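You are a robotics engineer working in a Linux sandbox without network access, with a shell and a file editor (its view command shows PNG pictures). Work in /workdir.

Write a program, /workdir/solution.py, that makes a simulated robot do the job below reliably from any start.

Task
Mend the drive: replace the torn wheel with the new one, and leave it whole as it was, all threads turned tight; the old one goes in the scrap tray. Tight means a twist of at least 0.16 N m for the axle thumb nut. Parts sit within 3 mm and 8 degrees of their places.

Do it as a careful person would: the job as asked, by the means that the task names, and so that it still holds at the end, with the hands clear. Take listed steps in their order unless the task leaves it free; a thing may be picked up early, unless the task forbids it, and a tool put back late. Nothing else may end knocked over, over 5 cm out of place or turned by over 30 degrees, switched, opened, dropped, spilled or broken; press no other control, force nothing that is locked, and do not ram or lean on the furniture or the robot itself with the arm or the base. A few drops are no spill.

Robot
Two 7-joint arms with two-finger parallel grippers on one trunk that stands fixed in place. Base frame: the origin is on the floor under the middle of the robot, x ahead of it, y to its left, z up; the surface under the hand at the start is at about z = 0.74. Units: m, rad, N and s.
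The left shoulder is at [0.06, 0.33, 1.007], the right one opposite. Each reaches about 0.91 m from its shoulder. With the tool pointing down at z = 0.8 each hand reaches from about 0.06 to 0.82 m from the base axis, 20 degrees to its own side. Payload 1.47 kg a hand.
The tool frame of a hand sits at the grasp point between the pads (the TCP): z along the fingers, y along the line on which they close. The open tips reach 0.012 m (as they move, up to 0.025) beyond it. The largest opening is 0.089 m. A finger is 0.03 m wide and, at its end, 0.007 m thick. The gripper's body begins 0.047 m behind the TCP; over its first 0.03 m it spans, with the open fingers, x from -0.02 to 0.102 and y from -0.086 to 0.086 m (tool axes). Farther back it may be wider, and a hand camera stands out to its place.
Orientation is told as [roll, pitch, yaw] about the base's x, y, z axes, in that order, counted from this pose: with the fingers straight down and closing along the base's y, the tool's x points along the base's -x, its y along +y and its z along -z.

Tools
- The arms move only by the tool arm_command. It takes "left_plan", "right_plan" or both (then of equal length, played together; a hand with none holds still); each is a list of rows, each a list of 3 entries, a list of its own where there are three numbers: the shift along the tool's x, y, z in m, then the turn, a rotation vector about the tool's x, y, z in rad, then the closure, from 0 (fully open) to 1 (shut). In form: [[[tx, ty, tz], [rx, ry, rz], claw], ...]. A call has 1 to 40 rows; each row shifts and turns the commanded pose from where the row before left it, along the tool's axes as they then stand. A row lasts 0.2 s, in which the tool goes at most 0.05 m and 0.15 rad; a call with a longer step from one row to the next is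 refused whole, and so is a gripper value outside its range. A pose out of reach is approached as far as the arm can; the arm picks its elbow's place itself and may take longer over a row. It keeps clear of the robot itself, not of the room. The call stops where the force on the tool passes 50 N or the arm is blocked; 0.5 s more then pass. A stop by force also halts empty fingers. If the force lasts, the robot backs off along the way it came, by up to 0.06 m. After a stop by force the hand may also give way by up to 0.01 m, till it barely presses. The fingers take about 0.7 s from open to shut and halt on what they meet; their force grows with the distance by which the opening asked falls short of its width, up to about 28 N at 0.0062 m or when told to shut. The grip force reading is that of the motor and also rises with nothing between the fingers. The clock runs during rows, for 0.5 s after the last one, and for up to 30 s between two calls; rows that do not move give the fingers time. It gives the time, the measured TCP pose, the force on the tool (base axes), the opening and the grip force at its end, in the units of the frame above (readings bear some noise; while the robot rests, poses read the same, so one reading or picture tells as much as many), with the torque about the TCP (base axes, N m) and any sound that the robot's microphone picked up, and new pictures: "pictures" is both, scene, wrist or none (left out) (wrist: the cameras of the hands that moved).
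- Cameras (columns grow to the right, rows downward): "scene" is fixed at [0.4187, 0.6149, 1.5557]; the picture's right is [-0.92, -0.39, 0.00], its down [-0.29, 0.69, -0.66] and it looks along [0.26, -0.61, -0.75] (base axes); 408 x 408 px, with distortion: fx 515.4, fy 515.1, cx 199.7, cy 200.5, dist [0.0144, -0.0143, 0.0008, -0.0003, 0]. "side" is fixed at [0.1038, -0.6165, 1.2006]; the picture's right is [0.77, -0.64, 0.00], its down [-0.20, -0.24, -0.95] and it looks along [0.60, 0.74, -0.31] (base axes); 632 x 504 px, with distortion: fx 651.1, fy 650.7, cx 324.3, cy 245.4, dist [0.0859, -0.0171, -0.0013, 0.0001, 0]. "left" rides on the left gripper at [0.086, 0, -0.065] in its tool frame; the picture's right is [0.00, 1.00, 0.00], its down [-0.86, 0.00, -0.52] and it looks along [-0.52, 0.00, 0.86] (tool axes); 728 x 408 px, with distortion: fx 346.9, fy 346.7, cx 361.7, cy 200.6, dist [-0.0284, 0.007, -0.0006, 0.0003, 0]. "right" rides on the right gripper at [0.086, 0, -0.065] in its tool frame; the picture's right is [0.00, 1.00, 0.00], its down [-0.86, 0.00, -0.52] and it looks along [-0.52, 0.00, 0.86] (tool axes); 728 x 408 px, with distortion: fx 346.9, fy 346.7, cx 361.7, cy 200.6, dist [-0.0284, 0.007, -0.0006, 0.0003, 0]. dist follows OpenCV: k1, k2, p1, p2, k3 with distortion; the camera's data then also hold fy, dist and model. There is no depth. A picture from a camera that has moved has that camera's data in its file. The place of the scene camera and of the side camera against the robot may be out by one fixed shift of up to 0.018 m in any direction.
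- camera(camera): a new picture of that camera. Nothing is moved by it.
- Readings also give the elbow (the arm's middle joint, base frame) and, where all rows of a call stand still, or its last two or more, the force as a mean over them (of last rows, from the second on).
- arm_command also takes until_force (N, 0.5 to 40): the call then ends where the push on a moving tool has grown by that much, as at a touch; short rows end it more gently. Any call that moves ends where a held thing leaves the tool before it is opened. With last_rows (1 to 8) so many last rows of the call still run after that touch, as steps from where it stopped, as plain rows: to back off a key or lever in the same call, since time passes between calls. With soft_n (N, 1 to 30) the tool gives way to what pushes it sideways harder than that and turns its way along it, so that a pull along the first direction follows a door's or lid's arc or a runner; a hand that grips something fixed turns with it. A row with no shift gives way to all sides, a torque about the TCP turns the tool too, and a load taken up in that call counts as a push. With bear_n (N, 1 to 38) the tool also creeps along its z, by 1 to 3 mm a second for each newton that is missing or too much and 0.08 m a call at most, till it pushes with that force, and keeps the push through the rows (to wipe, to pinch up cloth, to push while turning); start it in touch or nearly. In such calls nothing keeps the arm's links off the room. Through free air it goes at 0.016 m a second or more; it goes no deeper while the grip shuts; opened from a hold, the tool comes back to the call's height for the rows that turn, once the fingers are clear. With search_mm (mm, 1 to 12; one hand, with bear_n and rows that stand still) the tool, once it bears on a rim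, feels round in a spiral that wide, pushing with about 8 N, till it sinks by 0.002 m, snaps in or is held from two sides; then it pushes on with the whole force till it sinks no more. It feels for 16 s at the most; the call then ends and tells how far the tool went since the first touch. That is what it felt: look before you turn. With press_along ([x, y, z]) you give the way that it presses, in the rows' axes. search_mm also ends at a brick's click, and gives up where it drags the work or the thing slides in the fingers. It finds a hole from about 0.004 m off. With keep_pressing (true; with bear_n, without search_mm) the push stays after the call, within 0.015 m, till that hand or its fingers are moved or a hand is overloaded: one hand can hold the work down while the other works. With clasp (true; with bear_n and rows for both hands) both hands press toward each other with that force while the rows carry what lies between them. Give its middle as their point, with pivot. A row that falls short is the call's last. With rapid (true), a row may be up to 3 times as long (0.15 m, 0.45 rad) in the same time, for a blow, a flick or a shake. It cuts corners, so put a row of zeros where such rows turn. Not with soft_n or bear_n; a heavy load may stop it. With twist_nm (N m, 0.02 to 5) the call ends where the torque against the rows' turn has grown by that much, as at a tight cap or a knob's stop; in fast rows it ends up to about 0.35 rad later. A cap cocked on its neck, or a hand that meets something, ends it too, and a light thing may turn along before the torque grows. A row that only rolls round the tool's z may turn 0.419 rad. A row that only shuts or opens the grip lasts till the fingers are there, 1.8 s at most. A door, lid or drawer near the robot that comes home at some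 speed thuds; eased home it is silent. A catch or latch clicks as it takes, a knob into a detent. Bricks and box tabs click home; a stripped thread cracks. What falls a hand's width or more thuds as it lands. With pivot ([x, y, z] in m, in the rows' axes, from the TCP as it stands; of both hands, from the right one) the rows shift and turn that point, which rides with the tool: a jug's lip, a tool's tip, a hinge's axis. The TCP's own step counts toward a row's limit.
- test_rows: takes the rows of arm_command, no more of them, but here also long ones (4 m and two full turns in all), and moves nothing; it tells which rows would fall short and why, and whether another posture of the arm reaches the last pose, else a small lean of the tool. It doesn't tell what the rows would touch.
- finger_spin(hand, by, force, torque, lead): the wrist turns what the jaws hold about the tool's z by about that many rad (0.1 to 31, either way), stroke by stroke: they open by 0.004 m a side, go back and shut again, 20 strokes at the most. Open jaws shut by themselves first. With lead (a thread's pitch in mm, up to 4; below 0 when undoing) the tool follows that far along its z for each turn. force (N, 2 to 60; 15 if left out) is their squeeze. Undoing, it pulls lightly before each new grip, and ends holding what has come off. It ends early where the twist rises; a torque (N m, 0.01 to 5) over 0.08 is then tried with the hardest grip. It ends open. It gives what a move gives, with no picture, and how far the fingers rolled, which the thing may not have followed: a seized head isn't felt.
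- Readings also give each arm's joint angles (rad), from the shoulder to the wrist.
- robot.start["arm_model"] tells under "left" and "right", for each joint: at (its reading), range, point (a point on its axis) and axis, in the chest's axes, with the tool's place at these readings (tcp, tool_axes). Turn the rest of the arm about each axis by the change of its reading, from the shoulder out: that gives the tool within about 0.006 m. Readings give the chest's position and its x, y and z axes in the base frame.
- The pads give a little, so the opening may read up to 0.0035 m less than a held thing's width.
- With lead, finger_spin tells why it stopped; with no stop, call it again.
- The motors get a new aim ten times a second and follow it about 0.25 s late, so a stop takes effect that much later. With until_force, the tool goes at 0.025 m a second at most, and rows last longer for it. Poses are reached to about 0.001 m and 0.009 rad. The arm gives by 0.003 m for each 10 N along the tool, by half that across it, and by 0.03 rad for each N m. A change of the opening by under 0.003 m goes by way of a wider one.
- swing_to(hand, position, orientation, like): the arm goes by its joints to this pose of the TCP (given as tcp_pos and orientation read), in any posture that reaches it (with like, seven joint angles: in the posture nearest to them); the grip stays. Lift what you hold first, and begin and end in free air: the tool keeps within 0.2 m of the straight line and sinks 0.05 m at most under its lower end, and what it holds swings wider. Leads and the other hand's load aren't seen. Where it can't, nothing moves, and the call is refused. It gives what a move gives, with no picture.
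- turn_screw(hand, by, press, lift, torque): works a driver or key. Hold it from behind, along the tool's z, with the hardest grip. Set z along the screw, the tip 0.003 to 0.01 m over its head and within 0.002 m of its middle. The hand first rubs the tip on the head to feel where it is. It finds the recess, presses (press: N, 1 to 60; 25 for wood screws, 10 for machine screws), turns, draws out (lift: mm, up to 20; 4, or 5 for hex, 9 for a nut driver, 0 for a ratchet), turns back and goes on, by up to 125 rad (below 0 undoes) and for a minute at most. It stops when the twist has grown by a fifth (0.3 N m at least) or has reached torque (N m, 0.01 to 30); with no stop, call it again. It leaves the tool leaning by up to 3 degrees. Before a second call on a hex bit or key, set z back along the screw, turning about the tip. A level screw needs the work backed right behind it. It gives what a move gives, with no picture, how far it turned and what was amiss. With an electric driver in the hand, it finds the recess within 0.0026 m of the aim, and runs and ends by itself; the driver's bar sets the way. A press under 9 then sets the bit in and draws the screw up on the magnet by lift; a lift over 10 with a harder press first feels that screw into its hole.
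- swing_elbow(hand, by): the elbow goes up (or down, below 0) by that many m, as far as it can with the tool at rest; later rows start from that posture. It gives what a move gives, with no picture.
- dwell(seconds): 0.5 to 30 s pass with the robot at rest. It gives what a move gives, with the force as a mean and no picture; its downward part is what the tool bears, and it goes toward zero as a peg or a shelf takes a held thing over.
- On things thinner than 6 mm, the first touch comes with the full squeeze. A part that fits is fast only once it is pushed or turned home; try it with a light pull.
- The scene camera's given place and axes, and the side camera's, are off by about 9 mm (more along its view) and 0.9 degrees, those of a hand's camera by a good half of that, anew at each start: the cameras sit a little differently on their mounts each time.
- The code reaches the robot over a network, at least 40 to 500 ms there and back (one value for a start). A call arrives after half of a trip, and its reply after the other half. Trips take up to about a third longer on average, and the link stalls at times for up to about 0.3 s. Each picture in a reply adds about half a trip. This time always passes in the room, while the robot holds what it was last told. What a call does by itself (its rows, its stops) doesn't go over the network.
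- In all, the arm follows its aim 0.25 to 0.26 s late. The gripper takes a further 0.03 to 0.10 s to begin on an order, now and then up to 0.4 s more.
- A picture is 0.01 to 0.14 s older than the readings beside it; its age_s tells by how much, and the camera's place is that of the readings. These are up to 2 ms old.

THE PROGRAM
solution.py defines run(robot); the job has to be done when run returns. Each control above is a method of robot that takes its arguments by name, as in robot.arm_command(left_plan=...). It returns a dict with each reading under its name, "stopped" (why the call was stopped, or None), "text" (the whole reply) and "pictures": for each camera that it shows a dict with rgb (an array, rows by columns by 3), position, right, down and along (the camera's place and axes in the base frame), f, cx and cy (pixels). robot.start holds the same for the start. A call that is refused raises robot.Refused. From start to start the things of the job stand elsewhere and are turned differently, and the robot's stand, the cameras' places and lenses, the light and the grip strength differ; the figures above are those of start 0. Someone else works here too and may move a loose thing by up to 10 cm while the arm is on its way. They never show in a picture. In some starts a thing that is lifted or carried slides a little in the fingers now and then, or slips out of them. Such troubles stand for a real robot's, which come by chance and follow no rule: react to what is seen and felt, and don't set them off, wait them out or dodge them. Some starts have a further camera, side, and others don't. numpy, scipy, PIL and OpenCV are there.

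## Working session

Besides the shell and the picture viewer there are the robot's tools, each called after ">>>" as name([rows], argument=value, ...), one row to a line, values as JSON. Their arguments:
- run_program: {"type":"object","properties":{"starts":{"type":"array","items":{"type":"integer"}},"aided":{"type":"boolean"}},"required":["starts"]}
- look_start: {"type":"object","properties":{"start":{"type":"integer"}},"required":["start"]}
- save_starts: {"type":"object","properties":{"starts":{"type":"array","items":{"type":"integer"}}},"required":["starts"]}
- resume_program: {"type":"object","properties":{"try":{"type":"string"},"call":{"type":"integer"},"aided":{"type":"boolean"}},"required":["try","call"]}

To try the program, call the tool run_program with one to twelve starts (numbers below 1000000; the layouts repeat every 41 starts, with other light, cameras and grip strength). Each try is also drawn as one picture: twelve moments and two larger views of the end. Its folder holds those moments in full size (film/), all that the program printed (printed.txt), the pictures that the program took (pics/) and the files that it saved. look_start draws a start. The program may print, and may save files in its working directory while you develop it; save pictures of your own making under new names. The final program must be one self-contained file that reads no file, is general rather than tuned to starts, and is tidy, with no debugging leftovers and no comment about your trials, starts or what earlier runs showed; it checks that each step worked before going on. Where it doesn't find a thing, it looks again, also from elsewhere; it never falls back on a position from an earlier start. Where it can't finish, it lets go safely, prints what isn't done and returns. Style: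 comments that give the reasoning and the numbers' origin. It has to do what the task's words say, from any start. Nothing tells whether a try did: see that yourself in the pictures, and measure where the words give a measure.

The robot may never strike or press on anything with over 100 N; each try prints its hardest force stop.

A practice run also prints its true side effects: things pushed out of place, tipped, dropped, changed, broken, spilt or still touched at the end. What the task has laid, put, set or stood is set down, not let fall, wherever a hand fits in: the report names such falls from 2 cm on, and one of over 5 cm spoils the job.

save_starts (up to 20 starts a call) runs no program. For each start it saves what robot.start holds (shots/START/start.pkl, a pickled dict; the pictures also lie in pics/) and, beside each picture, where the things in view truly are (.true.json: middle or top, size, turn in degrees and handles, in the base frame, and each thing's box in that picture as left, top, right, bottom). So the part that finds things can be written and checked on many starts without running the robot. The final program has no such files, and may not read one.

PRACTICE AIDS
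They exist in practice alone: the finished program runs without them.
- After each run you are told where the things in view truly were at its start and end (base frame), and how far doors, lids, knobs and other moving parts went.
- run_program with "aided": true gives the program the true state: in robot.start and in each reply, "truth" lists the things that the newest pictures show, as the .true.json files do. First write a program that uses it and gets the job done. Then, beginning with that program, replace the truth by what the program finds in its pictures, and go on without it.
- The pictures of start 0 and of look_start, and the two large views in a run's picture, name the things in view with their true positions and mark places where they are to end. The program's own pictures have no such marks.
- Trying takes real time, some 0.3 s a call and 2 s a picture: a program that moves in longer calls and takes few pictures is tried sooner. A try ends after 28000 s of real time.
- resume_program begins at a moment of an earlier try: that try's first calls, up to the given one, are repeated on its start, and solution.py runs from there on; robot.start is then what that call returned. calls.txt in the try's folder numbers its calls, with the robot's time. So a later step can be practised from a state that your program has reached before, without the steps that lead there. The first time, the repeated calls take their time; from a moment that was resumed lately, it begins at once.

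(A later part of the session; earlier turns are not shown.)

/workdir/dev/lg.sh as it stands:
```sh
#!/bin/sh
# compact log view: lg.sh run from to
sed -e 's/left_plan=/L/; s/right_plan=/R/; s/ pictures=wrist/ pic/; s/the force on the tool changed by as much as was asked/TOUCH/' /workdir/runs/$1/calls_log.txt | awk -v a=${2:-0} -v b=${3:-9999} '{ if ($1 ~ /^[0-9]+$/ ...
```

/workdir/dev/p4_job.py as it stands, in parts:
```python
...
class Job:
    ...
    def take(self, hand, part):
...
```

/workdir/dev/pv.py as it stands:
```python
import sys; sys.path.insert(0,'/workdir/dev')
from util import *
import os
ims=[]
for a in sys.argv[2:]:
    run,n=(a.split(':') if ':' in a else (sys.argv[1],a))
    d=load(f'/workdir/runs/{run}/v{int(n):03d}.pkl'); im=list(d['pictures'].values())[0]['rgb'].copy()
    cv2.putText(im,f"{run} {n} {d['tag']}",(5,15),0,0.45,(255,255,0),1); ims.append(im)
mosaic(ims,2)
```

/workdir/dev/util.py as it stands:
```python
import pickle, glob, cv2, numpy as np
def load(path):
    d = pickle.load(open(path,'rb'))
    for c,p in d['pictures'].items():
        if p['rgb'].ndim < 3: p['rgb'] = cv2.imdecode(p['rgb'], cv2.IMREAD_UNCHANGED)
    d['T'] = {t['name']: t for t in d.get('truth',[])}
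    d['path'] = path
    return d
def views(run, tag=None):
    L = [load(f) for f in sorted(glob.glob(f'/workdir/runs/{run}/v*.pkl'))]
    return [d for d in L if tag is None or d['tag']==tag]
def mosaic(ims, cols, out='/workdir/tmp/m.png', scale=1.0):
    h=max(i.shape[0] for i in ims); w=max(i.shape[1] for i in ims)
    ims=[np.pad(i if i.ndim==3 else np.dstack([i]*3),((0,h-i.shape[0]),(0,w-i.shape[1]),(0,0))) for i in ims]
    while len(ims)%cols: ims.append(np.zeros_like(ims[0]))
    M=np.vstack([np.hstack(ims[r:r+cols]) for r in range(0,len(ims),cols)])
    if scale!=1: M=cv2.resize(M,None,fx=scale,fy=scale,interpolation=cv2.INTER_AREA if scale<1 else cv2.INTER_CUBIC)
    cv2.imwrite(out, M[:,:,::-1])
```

```bash
cd /workdir; dev/lg.sh 014_start4 36 56 260; echo ......; dev/lg.sh 014_start4 72 92 260; echo .....; dev/lg.sh 014_start4 178 200 330
```

```text
36 134.6 follow_nut/confirm/look  R1 pic [0.6151, -0.1297, 0.8683] [0.002, 0.004, 0.351] F [-0.6, 0.5, -0.6] Tz -0.01 w 0.0482 j237 0.576 0.586 -2.923  | 
      # recognise nut True [0.97] [ 0.6148 -0.1297  0.8407] err [-0.2  0.3 -0.3] yaw 0.0 truth [0.615, -0.13, 0.849] tilt 0
37 209.0 take/unscrew/spin finger_spin by=-31.0 force=15 torque=0.5 lead=-1.25 [0.6159, -0.1294, 0.8721] [-0.012, -0.009, 0.346] F [-0.8, 0.3, 0.1] Tz 0.02 w 0.0467 j237 0.581 0.639 -2.885 {'fingers rolled': -15.708, 'strokes': 6} | 
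38 209.8 follow_nut/confirm/look  R1 pic [0.6159, -0.1294, 0.8721] [-0.012, -0.009, 0.346] F [-0.3, -0.1, 0.5] Tz -0.04 w 0.0467 j237 0.581 0.639 -2.885  | 
      # recognise nut True [1.0] [ 0.6148 -0.1298  0.8441] err [-0.2  0.1  0.1] yaw 0.0 truth [0.615, -0.13, 0.852] tilt 0
39 211.2 follow_nut/settle/move  R3 [0.615, -0.1298, 0.871] [-0.003, 0.0, 0.346] F [0.5, -0.1, -0.3] Tz 0.0 w 0.0467 j237 0.586 0.642 -2.894  | 
40 255.6 take/unscrew/spin finger_spin by=-31.0 force=15 torque=0.5 lead=-1.25 [0.6148, -0.1292, 0.8793] [-0.005, -0.004, 0.344] F [-0.9, 0.4, -0.2] Tz 0.02 w 0.0309 j237 0.576 0.656 -2.89 {'fingers rolled': -9.425, 'strokes': 4} | it has come off its thread a
41 256.6 take_off/take/work_fingers  R2 [0.6148, -0.1293, 0.8792] [-0.005, -0.004, 0.344] F [0.5, -0.5, -0.1] Tz -0.04 w 0.0309 j237 0.576 0.656 -2.89  | 
42 257.4 take/lift/feel  R1 until_force=10 [0.6152, -0.1292, 0.8815] [-0.005, -0.004, 0.344] F [1.1, -0.1, 0.3] Tz -0.01 w 0.0309 j237 0.574 0.656 -2.892  | 
43 258.9 lift/rise/move  R4 [0.6157, -0.1289, 0.9188] [-0.005, -0.004, 0.342] F [-0.1, -0.5, -0.2] Tz -0.02 w 0.0309 j237 0.536 0.675 -2.911  | 
44 261.1 carry/travel/move  R8 [0.4798, -0.101, 0.9204] [-0.005, -0.003, 0.002] F [-0.2, 0.0, -0.5] Tz 0.03 w 0.0309 j237 0.106 0.763 -2.569  | 
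45 261.9 _mh/measure_hold/look  R1 pic [0.48, -0.101, 0.9203] [-0.005, -0.003, 0.002] F [-0.2, -0.5, -0.3] Tz -0.01 w 0.0309 j237 0.108 0.763 -2.569  | 
      # hold nut [0.85] [ -0.5092   0.0429 -28.0847] tilt 0.3 err [-0.4 -0.1  0.2] yaw 0.0 truth [0.48, -0.101, 0.9] tilt 0
46 264.5 take_off/set_down/move  R8 [0.4796, -0.099, 0.8042] [-0.005, -0.003, 0.002] F [0.2, -0.6, 0.2] Tz 0.01 w 0.0001 j237 0.356 0.66 -2.386 {'heard': 'thud', 'stopped in row 8 (right hand)': 'the held thing left the tool; the commanded pose is now the meas
      # PRINT Trying again: the nut slipped out of the fingers.
47 266.7 take_off/rise/move  R8 [0.4791, -0.0995, 0.9204] [-0.005, -0.003, 0.002] F [-0.4, -0.8, 0.1] Tz 0.02 w 0.0001 j237 0.106 0.761 -2.566  | 
48 268.3 take_off/search/work_fingers  R2 [0.4791, -0.0995, 0.9203] [-0.005, -0.003, 0.002] F [0.1, 0.4, 0.1] Tz 0.02 w 0.089 j237 0.106 0.761 -2.566  | 
49 269.1 take_off/search/look  R1 pic [0.4791, -0.0995, 0.9203] [-0.005, -0.003, 0.002] F [-0.3, -0.4, -0.8] Tz 0.02 w 0.089 j237 0.106 0.761 -2.566  | 
      # recognise nut True [0.0, 0.92] [ 0.4564 -0.0704  0.74  ] err [-0.6 -0.4 -0. ] yaw 0.0 truth [0.457, -0.07, 0.748] tilt 180
      # PRINT Done: take the nut off.
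50 271.3 lookouts/travel/move  R6 [0.4615, -0.0387, 0.9989] [-0.005, 0.0, 0.026] F [0.3, 0.3, -0.1] Tz 0.05 w 0.089 j237 0.103 0.815 -2.477  | 
51 272.2 free_place/lookouts/look  R1 pic [0.4615, -0.0388, 0.9988] [-0.005, 0.002, 0.026] F [0.9, -0.1, -1.2] Tz -0.02 w 0.089 j237 0.103 0.815 -2.477  | 
52 274.8 approach/travel/move  R9 [0.6132, -0.1275, 0.9205] [0.003, 0.001, -0.524] F [0.0, 0.1, -0.4] Tz 0.0 w 0.089 j237 0.503 0.583 -2.086  | 
53 275.6 approach/confirm/look  R1 pic [0.6131, -0.1274, 0.9207] [0.003, 0.002, -0.522] F [-0.8, 0.0, 0.0] Tz -0.01 w 0.089 j237 0.503 0.583 -2.086  | 
      # recognise disc True [1.0] [ 0.615  -0.1296  0.8256] err [ 0.   0.3 -0.4] yaw 0.0 truth [0.615, -0.13, 0.832] tilt 0
54 277.4 approach/travel/move  R5 [0.616, -0.1297, 0.8721] [0.003, 0.002, -0.522] F [-0.4, 0.6, 0.3] Tz -0.01 w 0.0619 j237 0.562 0.557 -2.068  | 
55 278.2 approach/confirm/look  R1 pic [0.616, -0.1298, 0.8722] [0.003, 0.002, -0.522] F [-0.5, -0.6, 0.0] Tz 0.01 w 0.0619 j237 0.562 0.557 -2.068  | 
      # recognise disc True [1.0] [ 0.615  -0.1296  0.8256] err [-0.   0.4 -0.4] yaw 0.0 truth [0.615, -0.13, 0.832] tilt 0
56 279.6 approach/settle/move  R3 [0.6147, -0.1301, 0.8737] [0.003, 0.002, -0.522] F [0.2, 0.0, -0.1] Tz -0.02 w 0.0619 j237 0.555 0.559 -2.07  | 
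......
72 312.8 approach/confirm/look  R1 pic [0.6127, -0.1307, 0.8619] [0.004, -0.007, 1.047] F [-0.2, 0.7, 0.0] Tz -0.02 w 0.0469 j237 0.496 0.07 2.459  | 
      # recognise torn wheel True [0.83] [ 0.6149 -0.1297  0.792 ] err [-0.1  0.2  0. ] yaw 0.0 truth [0.615, -0.13, 0.809] tilt 0
73 314.2 approach/settle/move  R3 [0.6145, -0.1302, 0.8629] [0.004, -0.007, 1.047] F [0.5, 0.5, -0.1] Tz 0.01 w 0.0469 j237 0.501 0.068 2.459  | 
74 316.0 take/approach/feel  R6 until_force=6 [0.6156, -0.1294, 0.8409] [-0.002, 0.0, 1.047] F [0.3, -0.2, 0.4] Tz -0.01 w 0.0469 j237 0.536 0.061 2.468  | 
75 317.4 scrap/take/work_fingers  R2 [0.616, -0.1289, 0.8411] [0.001, 0.0, 1.047] F [-3.2, 1.1, -0.1] Tz -0.01 w 0.0304 j237 0.539 0.063 2.466  | 
76 319.5 take/lift/feel  R16 until_force=10 [0.6152, -0.1298, 0.8548] [0.004, 0.002, 1.046] F [-1.9, -0.2, 0.3] Tz 0.0 w 0.0098 j237 0.517 0.059 2.463 {'stopped in row 7 (right hand)': "TOUCH; the commanded pose now lies on the row's line, as far along as the 
      # PRINT Trying again: the torn wheel slipped out of the fingers.
77 320.8 scrap/rise/move  R6 [0.6151, -0.1299, 0.8556] [0.007, 0.007, 1.044] F [2.9, 0.3, 0.0] Tz -0.15 w 0.0098 j237 0.52 0.052 2.463 {'stops so far': '1, the hardest at 56 N', 'stopped in row 4 (right hand)': 'the force on the tool passed its limit at 56 N (
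      # PRINT Trying again: the right arm did not get through (stopped in row 4 (right hand): the force on the tool passed its limit at 56 N (the readings are from after the stop); the commanded pose is now the measured one).
78 322.5 approach/travel/move  R5 [0.613, -0.1305, 0.9207] [0.009, -0.003, 1.053] F [0.3, -0.6, -0.4] Tz 0.0 w 0.0886 j237 0.436 0.052 2.445 {'stops so far': '1, the hardest at 56 N'} | 
79 323.3 approach/confirm/look  R1 pic [0.6129, -0.1306, 0.9205] [0.009, -0.003, 1.053] F [0.4, 0.1, -0.7] Tz -0.01 w 0.0886 j237 0.436 0.052 2.445 {'stops so far': '1, the hardest at 56 N'} | 
      # recognise torn wheel True [0.92] [ 0.6149 -0.1294  0.7924] err [-0.1  0.5  0.4] yaw -0.1 truth [0.615, -0.13, 0.809] tilt 0
80 325.1 approach/travel/move  R5 [0.6163, -0.1289, 0.8618] [0.003, 0.0, 1.044] F [-0.4, -0.7, -0.3] Tz 0.01 w 0.0471 j237 0.511 0.042 2.457 {'stops so far': '1, the hardest at 56 N'} | 
81 325.9 approach/confirm/look  R1 pic [0.6163, -0.1289, 0.862] [0.003, 0.0, 1.044] F [-0.8, 0.2, -0.2] Tz 0.01 w 0.0471 j237 0.511 0.042 2.457 {'stops so far': '1, the hardest at 56 N'} | 
      # recognise torn wheel True [0.85] [ 0.6147 -0.1297  0.7924] err [-0.3  0.2  0.4] yaw -0.1 truth [0.615, -0.13, 0.809] tilt 0
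82 327.3 approach/settle/move  R3 [0.6146, -0.1293, 0.8642] [0.003, 0.0, 1.044] F [-1.4, 0.6, -0.7] Tz 0.0 w 0.0471 j237 0.503 0.042 2.457 {'stops so far': '1, the hardest at 56 N'} | 
83 328.5 approach/settle/move  R3 [0.6148, -0.1313, 0.8626] [-0.003, -0.007, 1.044] F [-0.2, 0.3, 0.2] Tz -0.03 w 0.0471 j237 0.496 0.042 2.456 {'stops so far': '1, the hardest at 56 N'} | 
84 330.4 take/approach/feel  R6 until_force=6 [0.6151, -0.1289, 0.8411] [0.005, -0.01, 1.044] F [0.9, 0.7, 0.0] Tz 0.02 w 0.0471 j237 0.531 0.042 2.45 {'stops so far': '1, the hardest at 56 N'} | 
85 331.6 scrap/take/work_fingers  R2 [0.6152, -0.1291, 0.8413] [0.004, -0.01, 1.044] F [0.7, -0.5, 0.1] Tz -0.02 w 0.03 j237 0.531 0.042 2.45 {'stops so far': '1, the hardest at 56 N'} | 
86 335.4 take/lift/feel  R16 until_force=10 [0.6151, -0.1296, 0.9034] [0.004, -0.012, 1.044] F [-0.4, -0.2, -0.4] Tz 0.02 w 0.03 j237 0.452 0.038 2.447 {'stops so far': '1, the hardest at 56 N'} | 
87 336.7 lift/rise/move  R3 [0.6162, -0.1292, 0.9203] [0.004, -0.01, 1.044] F [-0.8, -0.3, -0.4] Tz -0.03 w 0.0 j237 0.442 0.037 2.445 {'stops so far': '1, the hardest at 56 N'} | 
      # PRINT Trying again: the torn wheel slipped out of the fingers.
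88 338.3 scrap/search/work_fingers  R2 [0.6162, -0.1292, 0.9202] [0.004, -0.01, 1.044] F [-0.2, 0.2, -0.2] Tz 0.03 w 0.0887 j237 0.442 0.037 2.445 {'stops so far': '1, the hardest at 56 N'} | 
89 339.2 scrap/search/look  R1 pic [0.6162, -0.1292, 0.9202] [0.004, -0.01, 1.044] F [0.7, 0.3, 1.4] Tz 0.0 w 0.0887 j237 0.442 0.037 2.445 {'stops so far': '1, the hardest at 56 N'} | 
      # recognise torn wheel True [0.91] [ 0.6147 -0.1295  0.7922] err [-0.3  0.5  0.2] yaw 0.4 truth [0.615, -0.13, 0.809] tilt 0
90 340.6 approach/travel/move  R3 [0.6144, -0.1301, 0.9202] [0.005, -0.004, 1.057] F [-0.3, 0.2, 0.6] Tz 0.03 w 0.0887 j237 0.44 0.038 2.435 {'stops so far': '1, the hardest at 56 N'} | 
91 341.4 approach/confirm/look  R1 pic [0.6144, -0.1301, 0.9201] [0.005, -0.004, 1.057] F [0.5, 0.3, 0.6] Tz -0.05 w 0.0887 j237 0.44 0.038 2.435 {'stops so far': '1, the hardest at 56 N'} | 
      # recognise torn wheel True [0.91] [ 0.6148 -0.1294  0.7923] err [-0.2  0.6  0.3] yaw 0.4 truth [0.615, -0.13, 0.809] tilt 0
92 343.2 approach/travel/move  R5 [0.6145, -0.1296, 0.8623] [0.002, 0.002, 1.058] F [-0.2, -0.1, 0.0] Tz 0.01 w 0.0468 j237 0.504 0.03 2.442 {'stops so far': '1, the hardest at 56 N'} | 
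.....
178 482.7 _mh/measure_hold/look  R1 pic [0.6146, -0.1303, 0.8879] [-0.007, 0.005, 1.051] F [-1.0, 0.2, -0.2] Tz -0.01 w 0.0311 j237 0.473 -0.075 2.419 {'stops so far': '1, the hardest at 56 N'} | 
      # hold nut [0.88] [  1.3318   0.0556 -30.8688] tilt 0.4 err [ 0.3 -0.4 -4. ] yaw 0.0 truth [0.615, -0.129, 0.869] tilt 180
179 484.2 slip_on/sink/feel  R3 until_force=4 [0.6139, -0.1304, 0.8802] [-0.002, 0.01, 1.051] F [0.0, -0.2, -1.0] Tz 0.05 w 0.0311 j237 0.485 -0.075 2.417 {'stops so far': '1, the hardest at 56 N'} | 
180 485.2 slip_on/sink/feel  R2 until_force=4 [0.6151, -0.1309, 0.8725] [0.005, 0.005, 1.042] F [-0.1, 1.4, -0.8] Tz 0.01 w 0.0311 j237 0.497 -0.073 2.417 {'stops so far': '1, the hardest at 56 N'} | 
181 486.0 _mh/measure_hold/look  R1 pic [0.6151, -0.1311, 0.8732] [0.005, 0.005, 1.042] F [-0.1, -0.1, 0.1] Tz 0.0 w 0.0311 j237 0.496 -0.075 2.416 {'stops so far': '1, the hardest at 56 N'} | 
      # hold nut [0.8] [  1.3683  -0.0387 -30.802 ] tilt 0.6 err [-0.3 -0.1 -3.6] yaw 0.0 truth [0.616, -0.13, 0.854] tilt 180
182 519.9 put_on/slip_on/spin finger_spin by=6.283185307179586 force=15 torque=0.26 lead=1.25 [0.6164, -0.1299, 0.8722] [0.003, 0.003, 1.042] F [-0.1, -0.1, 0.3] Tz 0.03 w 0.0472 j237 0.506 -0.168 2.384 {'stops so far': '1, the hardest at 56 N', 'fingers rolled': 6.283, 'strokes': 3} | 
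183 521.5 slip_on/rise/move  R5 [0.6166, -0.1296, 0.9195] [0.003, 0.003, 1.042] F [-0.3, 0.2, -1.3] Tz 0.04 w 0.0472 j237 0.457 -0.175 2.391 {'stops so far': '1, the hardest at 56 N'} | 
184 522.9 _run_code/put_on/work_fingers  R2 [0.6166, -0.1296, 0.9193] [0.003, 0.003, 1.042] F [0.0, 0.5, 0.8] Tz 0.0 w 0.0888 j237 0.457 -0.175 2.391 {'stops so far': '1, the hardest at 56 N'} | 
185 523.8 put_on/confirm/look  R1 pic [0.6166, -0.1296, 0.9193] [0.003, 0.003, 1.042] F [-0.2, 0.7, -0.2] Tz -0.01 w 0.0888 j237 0.457 -0.175 2.391 {'stops so far': '1, the hardest at 56 N'} | 
      # recognise nut True [0.88] [ 0.6152 -0.1296  0.8349] err [-0.7  0.4 -3.1] yaw 0.0 truth [0.616, -0.13, 0.846] tilt 180
      # PRINT Done: put the nut on.
186 525.2 approach/travel/move  R3 [0.6155, -0.1301, 0.9201] [0.003, 0.004, 1.051] F [-0.4, 0.4, 0.0] Tz -0.01 w 0.0888 j237 0.452 -0.173 2.384 {'stops so far': '1, the hardest at 56 N'} | 
187 526.0 approach/confirm/look  R1 pic [0.6156, -0.1301, 0.9201] [0.003, 0.004, 1.051] F [0.8, -0.1, -0.1] Tz 0.0 w 0.0888 j237 0.452 -0.173 2.384 {'stops so far': '1, the hardest at 56 N'} | 
      # recognise nut True [0.87] [ 0.6152 -0.1296  0.8346] err [-0.7  0.4 -3.4] yaw 0.0 truth [0.616, -0.13, 0.846] tilt 180
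188 527.6 approach/travel/move  R4 [0.6158, -0.129, 0.8876] [0.003, 0.004, 1.051] F [0.1, 0.0, -0.4] Tz 0.0 w 0.0468 j237 0.487 -0.169 2.381 {'stops so far': '1, the hardest at 56 N'} | 
189 528.5 approach/confirm/look  R1 pic [0.6158, -0.129, 0.8876] [0.003, 0.004, 1.051] F [-0.8, -0.9, 0.5] Tz 0.0 w 0.0468 j237 0.487 -0.169 2.381 {'stops so far': '1, the hardest at 56 N'} | 
      # recognise nut True [0.91] [ 0.6154 -0.1297  0.8341] err [-0.6  0.3 -3.9] yaw 0.0 truth [0.616, -0.13, 0.846] tilt 180
190 529.9 approach/settle/move  R3 [0.6151, -0.1295, 0.8865] [0.01, -0.002, 1.042] F [0.4, -0.8, 0.2] Tz -0.01 w 0.0468 j237 0.483 -0.168 2.381 {'stops so far': '1, the hardest at 56 N'} | 
191 531.9 tighten/approach/feel  R7 until_force=6 [0.615, -0.131, 0.8602] [0.004, 0.0, 1.049] F [0.8, 0.6, 0.8] Tz 0.0 w 0.0468 j237 0.513 -0.166 2.37 {'stops so far': '1, the hardest at 56 N'} | 
192 592.5 _run_code/tighten/spin finger_spin by=31.0 force=15 torque=0.26 lead=1.25 [0.6152, -0.1298, 0.863] [0.002, 0.0, 0.356] F [-0.3, 0.6, 0.3] Tz -0.01 w 0.0469 j237 0.534 -0.377 2.988 {'stops so far': '1, the hardest at 56 N', 'fingers rolled': 16.406, 'strokes': 6} | 
193 593.3 follow_nut/confirm/look  R1 pic [0.6152, -0.1298, 0.863] [0.002, 0.0, 0.356] F [0.1, 0.6, -0.6] Tz -0.01 w 0.0469 j237 0.534 -0.377 2.988 {'stops so far': '1, the hardest at 56 N'} | 
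      # recognise nut True [0.79] [ 0.6151 -0.1297  0.834 ] err [-0.9  0.3 -4. ] yaw 0.0 truth [0.616, -0.13, 0.846] tilt 180
194 594.7 follow_nut/settle/move  R3 [0.6149, -0.1299, 0.8605] [0.002, 0.0, 0.356] F [0.0, -0.1, 0.0] Tz -0.01 w 0.0469 j237 0.538 -0.375 2.986 {'stops so far': '1, the hardest at 56 N'} | 
195 655.2 _run_code/tighten/spin finger_spin by=31.0 force=15 torque=0.26 lead=1.25 [0.6148, -0.1295, 0.8634] [0.01, 0.005, 0.354] F [-0.8, -0.5, 0.2] Tz -0.04 w 0.0469 j237 0.539 -0.394 2.974 {'stops so far': '1, the hardest at 56 N', 'fingers rolled': 15.708, 'strokes': 6} | 
196 656.0 follow_nut/confirm/look  R1 pic [0.6148, -0.1295, 0.8634] [0.01, 0.005, 0.354] F [0.0, -0.4, -0.7] Tz 0.0 w 0.0469 j237 0.539 -0.394 2.974 {'stops so far': '1, the hardest at 56 N'} | 
      # recognise nut True [0.88] [ 0.6147 -0.1291  0.8338] err [-0.4 -0.1 -4.2] yaw 0.0 truth [0.615, -0.129, 0.846] tilt 180
197 657.4 follow_nut/settle/move  R3 [0.6146, -0.1293, 0.8608] [0.001, -0.004, 0.354] F [-0.4, -0.3, 0.0] Tz -0.01 w 0.0469 j237 0.538 -0.398 2.981 {'stops so far': '1, the hardest at 56 N'} | 
198 718.1 _run_code/tighten/spin finger_spin by=31.0 force=15 torque=0.26 lead=1.25 [0.6152, -0.1306, 0.8636] [0.002, 0.0, 0.337] F [0.5, 0.1, -0.4] Tz -0.02 w 0.0469 j237 0.538 -0.405 2.993 {'stops so far': '1, the hardest at 56 N', 'fingers rolled': 15.708, 'strokes': 6} | 
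199 719.0 follow_nut/confirm/look  R1 pic [0.6152, -0.1306, 0.8636] [0.002, 0.0, 0.337] F [-1.1, 0.5, -0.6] Tz 0.03 w 0.0469 j237 0.538 -0.405 2.993 {'stops so far': '1, the hardest at 56 N'} | 
      # recognise nut True [0.9] [ 0.615  -0.13    0.8338] err [-0.1 -0.1 -4.2] yaw 0.0 truth [0.615, -0.13, 0.846] tilt 180
200 720.4 follow_nut/settle/move  R3 [0.6156, -0.1306, 0.8605] [0.002, 0.0, 0.337] F [-0.1, 0.6, -0.2] Tz 0.0 w 0.0469 j237 0.543 -0.403 2.993 {'stops so far': '1, the hardest at 56 N'} | 
```

```bash
cd /workdir; ls runs/014_start4/ | tr '\n' ' '; python3 dev/pv.py 014_start4 45 48 166 169 175 185
```

```text
calls.txt calls_log.txt film film.png pics printed.txt solution.py v004.pkl v006.pkl v008.pkl v010.pkl v012.pkl v015.pkl v017.pkl v019.pkl v021.pkl v023.pkl v025.pkl v028.pkl v030.pkl v032.pkl v036.pkl v038.pkl v045.pkl v049.pkl v051.pkl v053.pkl v055.pkl v062.pkl v068.pkl v070.pkl v072.pkl v079.pkl v081.pkl v089.pkl v091.pkl v093.pkl v099.pkl v100.pkl v106.pkl v108.pkl v110.pkl v116.pkl v119.pkl v126.pkl v130.pkl v132.pkl v135.pkl v142.pkl v144.pkl v146.pkl v153.pkl v156.pkl v161.pkl v165.pkl v167.pkl v169.pkl v175.pkl v178.pkl v181.pkl v185.pkl v187.pkl v189.pkl v193.pkl v196.pkl v199.pkl v202.pkl v205.pkl v208.pkl v211.pkl v214.pkl Traceback (most recent call last):
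  File "/workdir/dev/pv.py", line 7, in <module>
    d=load(f'/workdir/runs/{run}/v{int(n):03d}.pkl'); im=list(d['pictures'].values())[0]['rgb'].copy()
  File "/workdir/dev/util.py", line 3, in load
    d = pickle.load(open(path,'rb'))
                    ~~~~^^^^^^^^^^^
FileNotFoundError: [Errno 2] No such file or directory: '/workdir/runs/014_start4/v048.pkl'
```

```bash
cd /workdir; python3 dev/pv.py 014_start4 45 49 167 169 175 185
```

```text
(no output)
```

View /workdir/tmp/m.png

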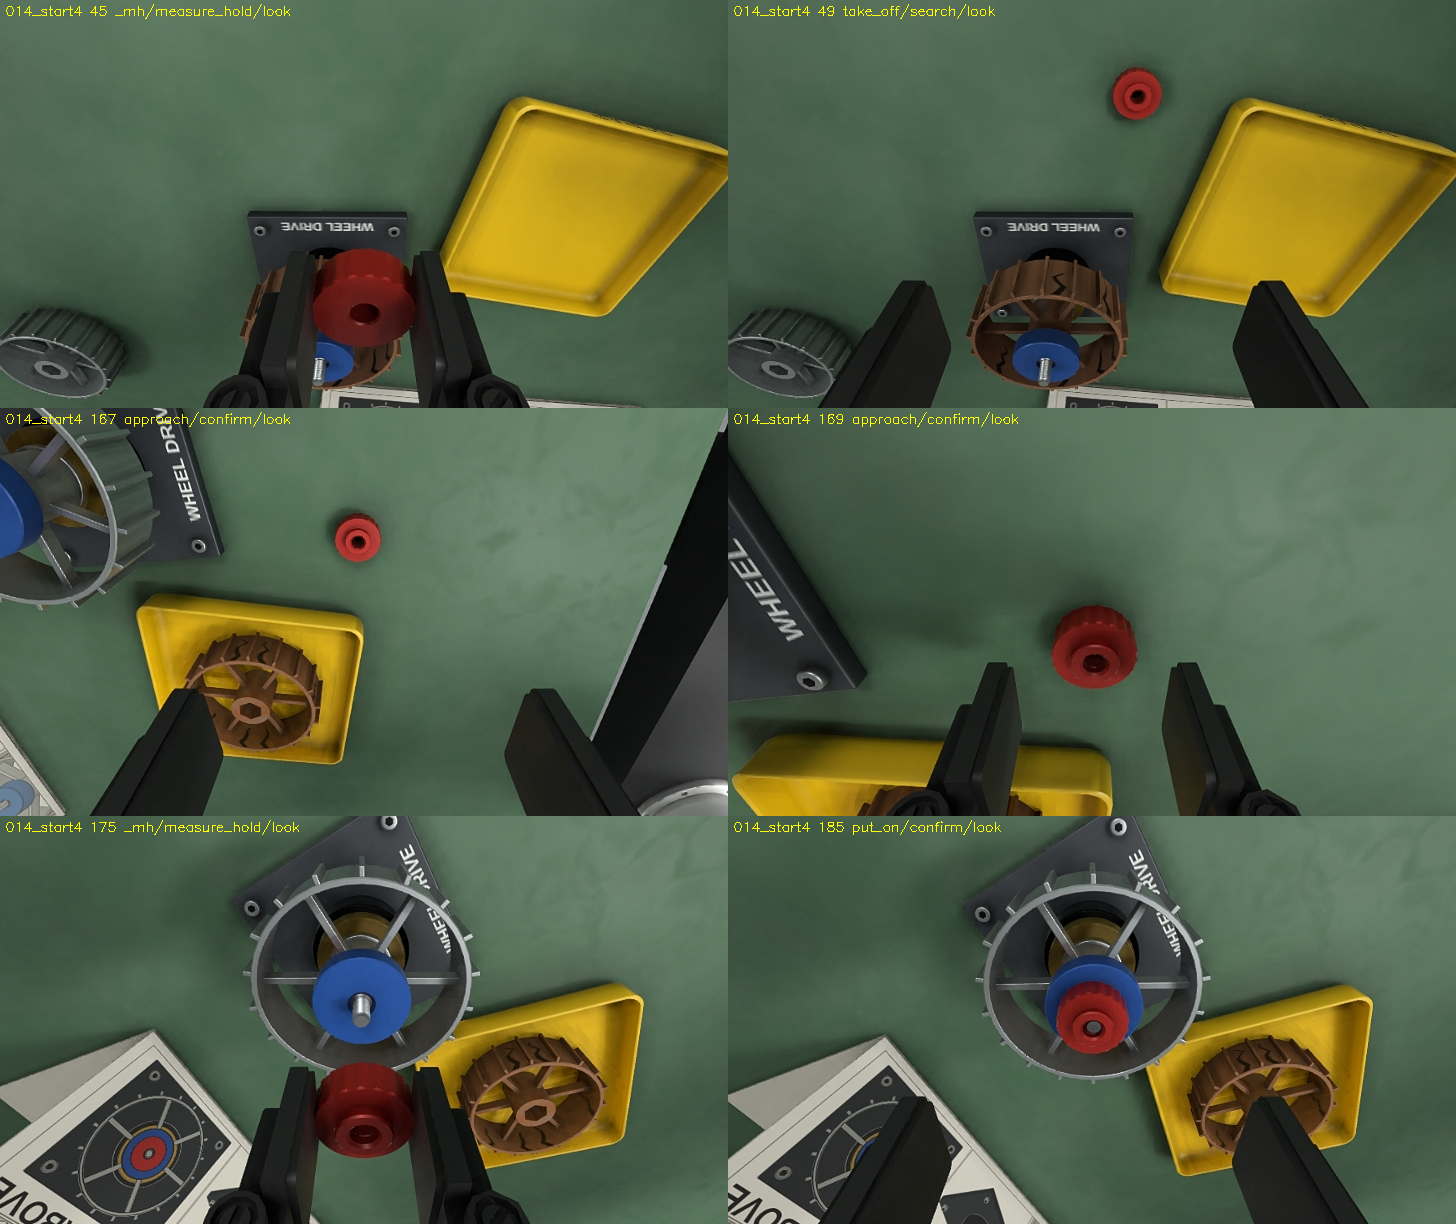

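```bash
cd /workdir
dev/lg.sh 014_start11 13 20 200; echo; dev/lg.sh 014_start15 78 94 220; python3 dev/pv.py 014_start15 81 82 014_start11:15 014_start11:120; python3 - <<'E'
import pickle
d=pickle.load(open('/workdir/shots/0/start.pkl','rb'))
for j in range(7): 
    m=d['arm_model']['left']; print(m['at'][j],m['range'][j],m['point'][j],m['axis'][j])
print(m['tcp'],m['tool_axes'])
E
```

```text
13 35.7 calibration_views/use/retire swing_to [0.5008, -0.4997, 1.0001] [0.002, 0.003, -1.168] F [-0.6, 0.4, -0.4] Tz -0.03 w 0.0888 j237 -0.01 -0.028 -2.344  | 
14 41.2 measure_drive/calibration_views/move  L24 [0.6902, -0.1139, 0.9261] [-0.204, -0.29, 0.012] F [-0.3, 0.6, 0.3] Tz -0.02 w 0.089 j237 0.929 0.297 -2.433  | 
15 42.1 measure_drive/calibration_views/look  L1 pic [0.6901, -0.1137, 0.9258] [-0.204, -0.29, 0.012] F [0.3, -0.6, -0.9] Tz 0.0 w 0.089 j237 0.929 0.297 -2.433  | 
16 45.2 measure_drive/calibration_views/move  L17 [0.6706, -0.1038, 0.9149] [-0.161, -0.078, 0.902] F [-0.9, -0.5, 0.7] Tz 0.02 w 0.089 j237 1.194 0.148 -1.573  | 
      # PRINT Trying again: the left arm did not get through (it fell short).
17 51.1 find_drive/retire/move  L24 [0.4996, 0.4998, 0.9999] [0.005, 0.005, 1.169] F [-0.3, -0.1, 0.6] Tz 0.02 w 0.089 j237 -0.009 -0.157 -2.34  | 
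18 57.0 measure_drive/calibration_views/move  R17 [0.7161, -0.1351, 0.9298] [-0.003, 0.002, -0.313] F [0.6, 0.3, -0.4] Tz 0.02 w 0.0888 j237 0.887 0.253 -2.464  | 
19 57.9 measure_drive/calibration_views/look  R1 pic [0.7161, -0.135, 0.9297] [-0.003, 0.002, -0.313] F [0.1, -0.1, 1.0] Tz 0.0 w 0.0888 j237 0.887 0.253 -2.464  | 
20 60.5 measure_drive/calibration_views/move  R8 [0.6527, -0.1385, 0.9459] [0.0, -0.004, -1.002] F [0.0, -0.4, -0.1] Tz -0.02 w 0.0888 j237 0.555 0.175 -1.77  | 

78 328.1 take/lift/feel  L16 until_force=10 [0.5646, 0.0206, 0.9019] [0.002, -0.009, -1.565] F [-0.2, 0.2, -1.9] Tz -0.01 w 0.0343 j237 0.469 -0.209 2.053  | 
79 329.3 lift/rise/move  L3 [0.5646, 0.0198, 0.9208] [0.002, -0.007, -1.565] F [-0.1, -0.2, -1.8] Tz 0.04 w 0.0343 j237 0.454 -0.209 2.058  | 
80 331.7 carry/travel/move  L9 [0.5058, 0.2181, 0.9193] [0.003, 0.002, -0.792] F [0.2, -0.2, -0.9] Tz 0.0 w 0.0343 j237 0.021 -0.4 2.59  | 
81 332.6 _mh/measure_hold/look  L1 pic [0.506, 0.2178, 0.9193] [0.003, 0.002, -0.792] F [0.1, 0.3, -2.0] Tz 0.01 w 0.0343 j237 0.023 -0.4 2.59  | 
      # hold torn wheel [0.74] [  0.5267   0.0253 -46.1415] tilt 0.3 err [-0.7  0.6  1.2] yaw 0.2 truth [0.507, 0.217, 0.889] tilt 1
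82 333.5 set_down/confirm/look  L1 pic [0.506, 0.2178, 0.9193] [0.003, 0.002, -0.792] F [-0.7, 0.0, -2.4] Tz -0.02 w 0.0343 j237 0.023 -0.4 2.59  | 
      # recognise scrap tray False [0.49, 0.06, 0.05, 0.47] {'name': 'scrap tray', 'centre': [0.505, 0.215, 0.752], 'size': [0.17, 0.17, 0.025], 'yaw': -116.0, 'tilt': 0, 'foot_top_z': [0.74, 0.765]}
      # PRINT Trying again: the scrap tray is not where it was.
83 335.0 scrap/search/look  L1 pic [0.506, 0.2178, 0.9193] [0.003, 0.002, -0.792] F [0.2, 0.1, -1.7] Tz 0.01 w 0.0343 j237 0.023 -0.4 2.59  | 
      # recognise scrap tray True [0.7] [0.505  0.2144 0.7399] err [ 0.  -0.6  0.4] yaw -0.0 truth [0.505, 0.215, 0.752] tilt 0
84 336.4 carry/travel/move  L3 [0.5046, 0.2154, 0.9199] [-0.005, 0.002, -0.801] F [0.2, 0.3, -2.1] Tz -0.01 w 0.0343 j237 0.024 -0.398 2.58  | 
85 337.2 _mh/measure_hold/look  L1 pic [0.5045, 0.2154, 0.9199] [-0.005, 0.004, -0.801] F [0.3, 0.5, -1.0] Tz 0.01 w 0.0343 j237 0.024 -0.398 2.58  | 
      # hold torn wheel [0.75] [  1.1069  -0.1749 -46.6164] tilt 0.5 err [-0.2 -0.5  0.3] yaw -0.3 truth [0.505, 0.215, 0.89] tilt 1
86 338.2 set_down/confirm/look  L1 pic [0.5045, 0.2154, 0.9199] [-0.005, 0.002, -0.801] F [0.0, 0.5, -2.1] Tz 0.01 w 0.0343 j237 0.024 -0.398 2.58  | 
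      # recognise scrap tray False [0.43, 0.08, 0.04, 0.1] {'name': 'scrap tray', 'centre': [0.505, 0.215, 0.752], 'size': [0.17, 0.17, 0.025], 'yaw': -116.0, 'tilt': 0, 'foot_top_z': [0.74, 0.765]}
      # PRINT Trying again: the scrap tray is not where it was.
87 339.5 scrap/search/look  L1 pic [0.5045, 0.2154, 0.9199] [-0.005, 0.002, -0.801] F [0.0, -0.2, -0.9] Tz 0.01 w 0.0343 j237 0.024 -0.398 2.58  | 
      # recognise scrap tray True [0.73] [0.5052 0.2141 0.7398] err [ 0.2 -0.9  0.3] yaw -0.1 truth [0.505, 0.215, 0.752] tilt 0
88 340.9 carry/travel/move  L3 [0.5042, 0.214, 0.9192] [0.003, 0.011, -0.792] F [-0.3, 0.4, -2.2] Tz 0.0 w 0.0343 j237 0.024 -0.394 2.606  | 
89 341.7 _mh/measure_hold/look  L1 pic [0.5043, 0.2139, 0.9195] [0.003, 0.011, -0.792] F [-0.2, -0.1, -1.7] Tz 0.03 w 0.0343 j237 0.024 -0.394 2.606  | 
      # hold torn wheel [0.79] [  0.9221  -0.1713 -45.9239] tilt 0.6 err [-0.5 -0.5  0.6] yaw 0.3 truth [0.505, 0.214, 0.89] tilt 1
90 342.7 set_down/confirm/look  L1 pic [0.5043, 0.2139, 0.9194] [0.003, 0.011, -0.792] F [0.6, 0.5, -2.1] Tz 0.0 w 0.0343 j237 0.024 -0.394 2.606  | 
      # recognise scrap tray True [0.68] [0.5048 0.2142 0.7398] err [-0.2 -0.8  0.3] yaw -0.0 truth [0.505, 0.215, 0.752] tilt 0
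91 344.9 scrap/set_down/move  L7 [0.5041, 0.2141, 0.8226] [-0.005, 0.012, -0.799] F [-0.9, 0.0, -2.0] Tz -0.03 w 0.0343 j237 0.208 -0.367 2.517  | 
92 347.8 scrap/set_down/feel  L11 until_force=3 [0.5031, 0.2151, 0.7911] [-0.003, 0.01, -0.801] F [0.2, 0.0, -0.9] Tz 0.01 w 0.0343 j237 0.278 -0.347 2.484 {'stopped in row 11 (left hand)': "TOUCH; the commanded pose now
93 349.0 set_down/release/work_fingers  L2 [0.5033, 0.215, 0.7913] [-0.002, 0.01, -0.801] F [-0.6, -0.1, 1.4] Tz 0.05 w 0.0475 j237 0.278 -0.347 2.484  | 
94 351.4 release/rise/move  L9 [0.5016, 0.2155, 0.9199] [-0.002, 0.01, -0.801] F [-0.9, -0.2, 0.0] Tz 0.0 w 0.0475 j237 0.017 -0.374 2.594  | 
0.6257 [-3.05433, 3.05433] [0.06, 0.33, 0.0] [0.0, 0.0, -1.0]
-0.22497 [-2.02458, 2.05949] [0.06, 0.33, 0.0] [0.5857, 0.8105, 0.0]
-0.17349 [-3.05433, 3.05433] [0.007, 0.3683, 0.2856] [0.1809, -0.1307, -0.9748]
2.0656 [-0.05236, 3.15905] [0.0532, 0.3461, 0.2972] [0.4406, 0.8969, -0.0385]
-0.03997 [-3.05433, 3.05433] [0.3676, 0.1909, 0.2794] [-0.8597, 0.4339, 0.2695]
1.298 [-1.65806, 3.10669] [0.3676, 0.1909, 0.2794] [0.4506, 0.8927, 0.0]
-2.67384 [-3.05433, 3.05433] [0.4355, 0.1566, 0.1824] [0.0001, 0.0, 1.0]
[0.4355, 0.1566, 0.0326] [[-1.0, -0.0004, 0.0001], [-0.0004, 1.0, 0.0], [-0.0001, 0.0, -1.0]]
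```

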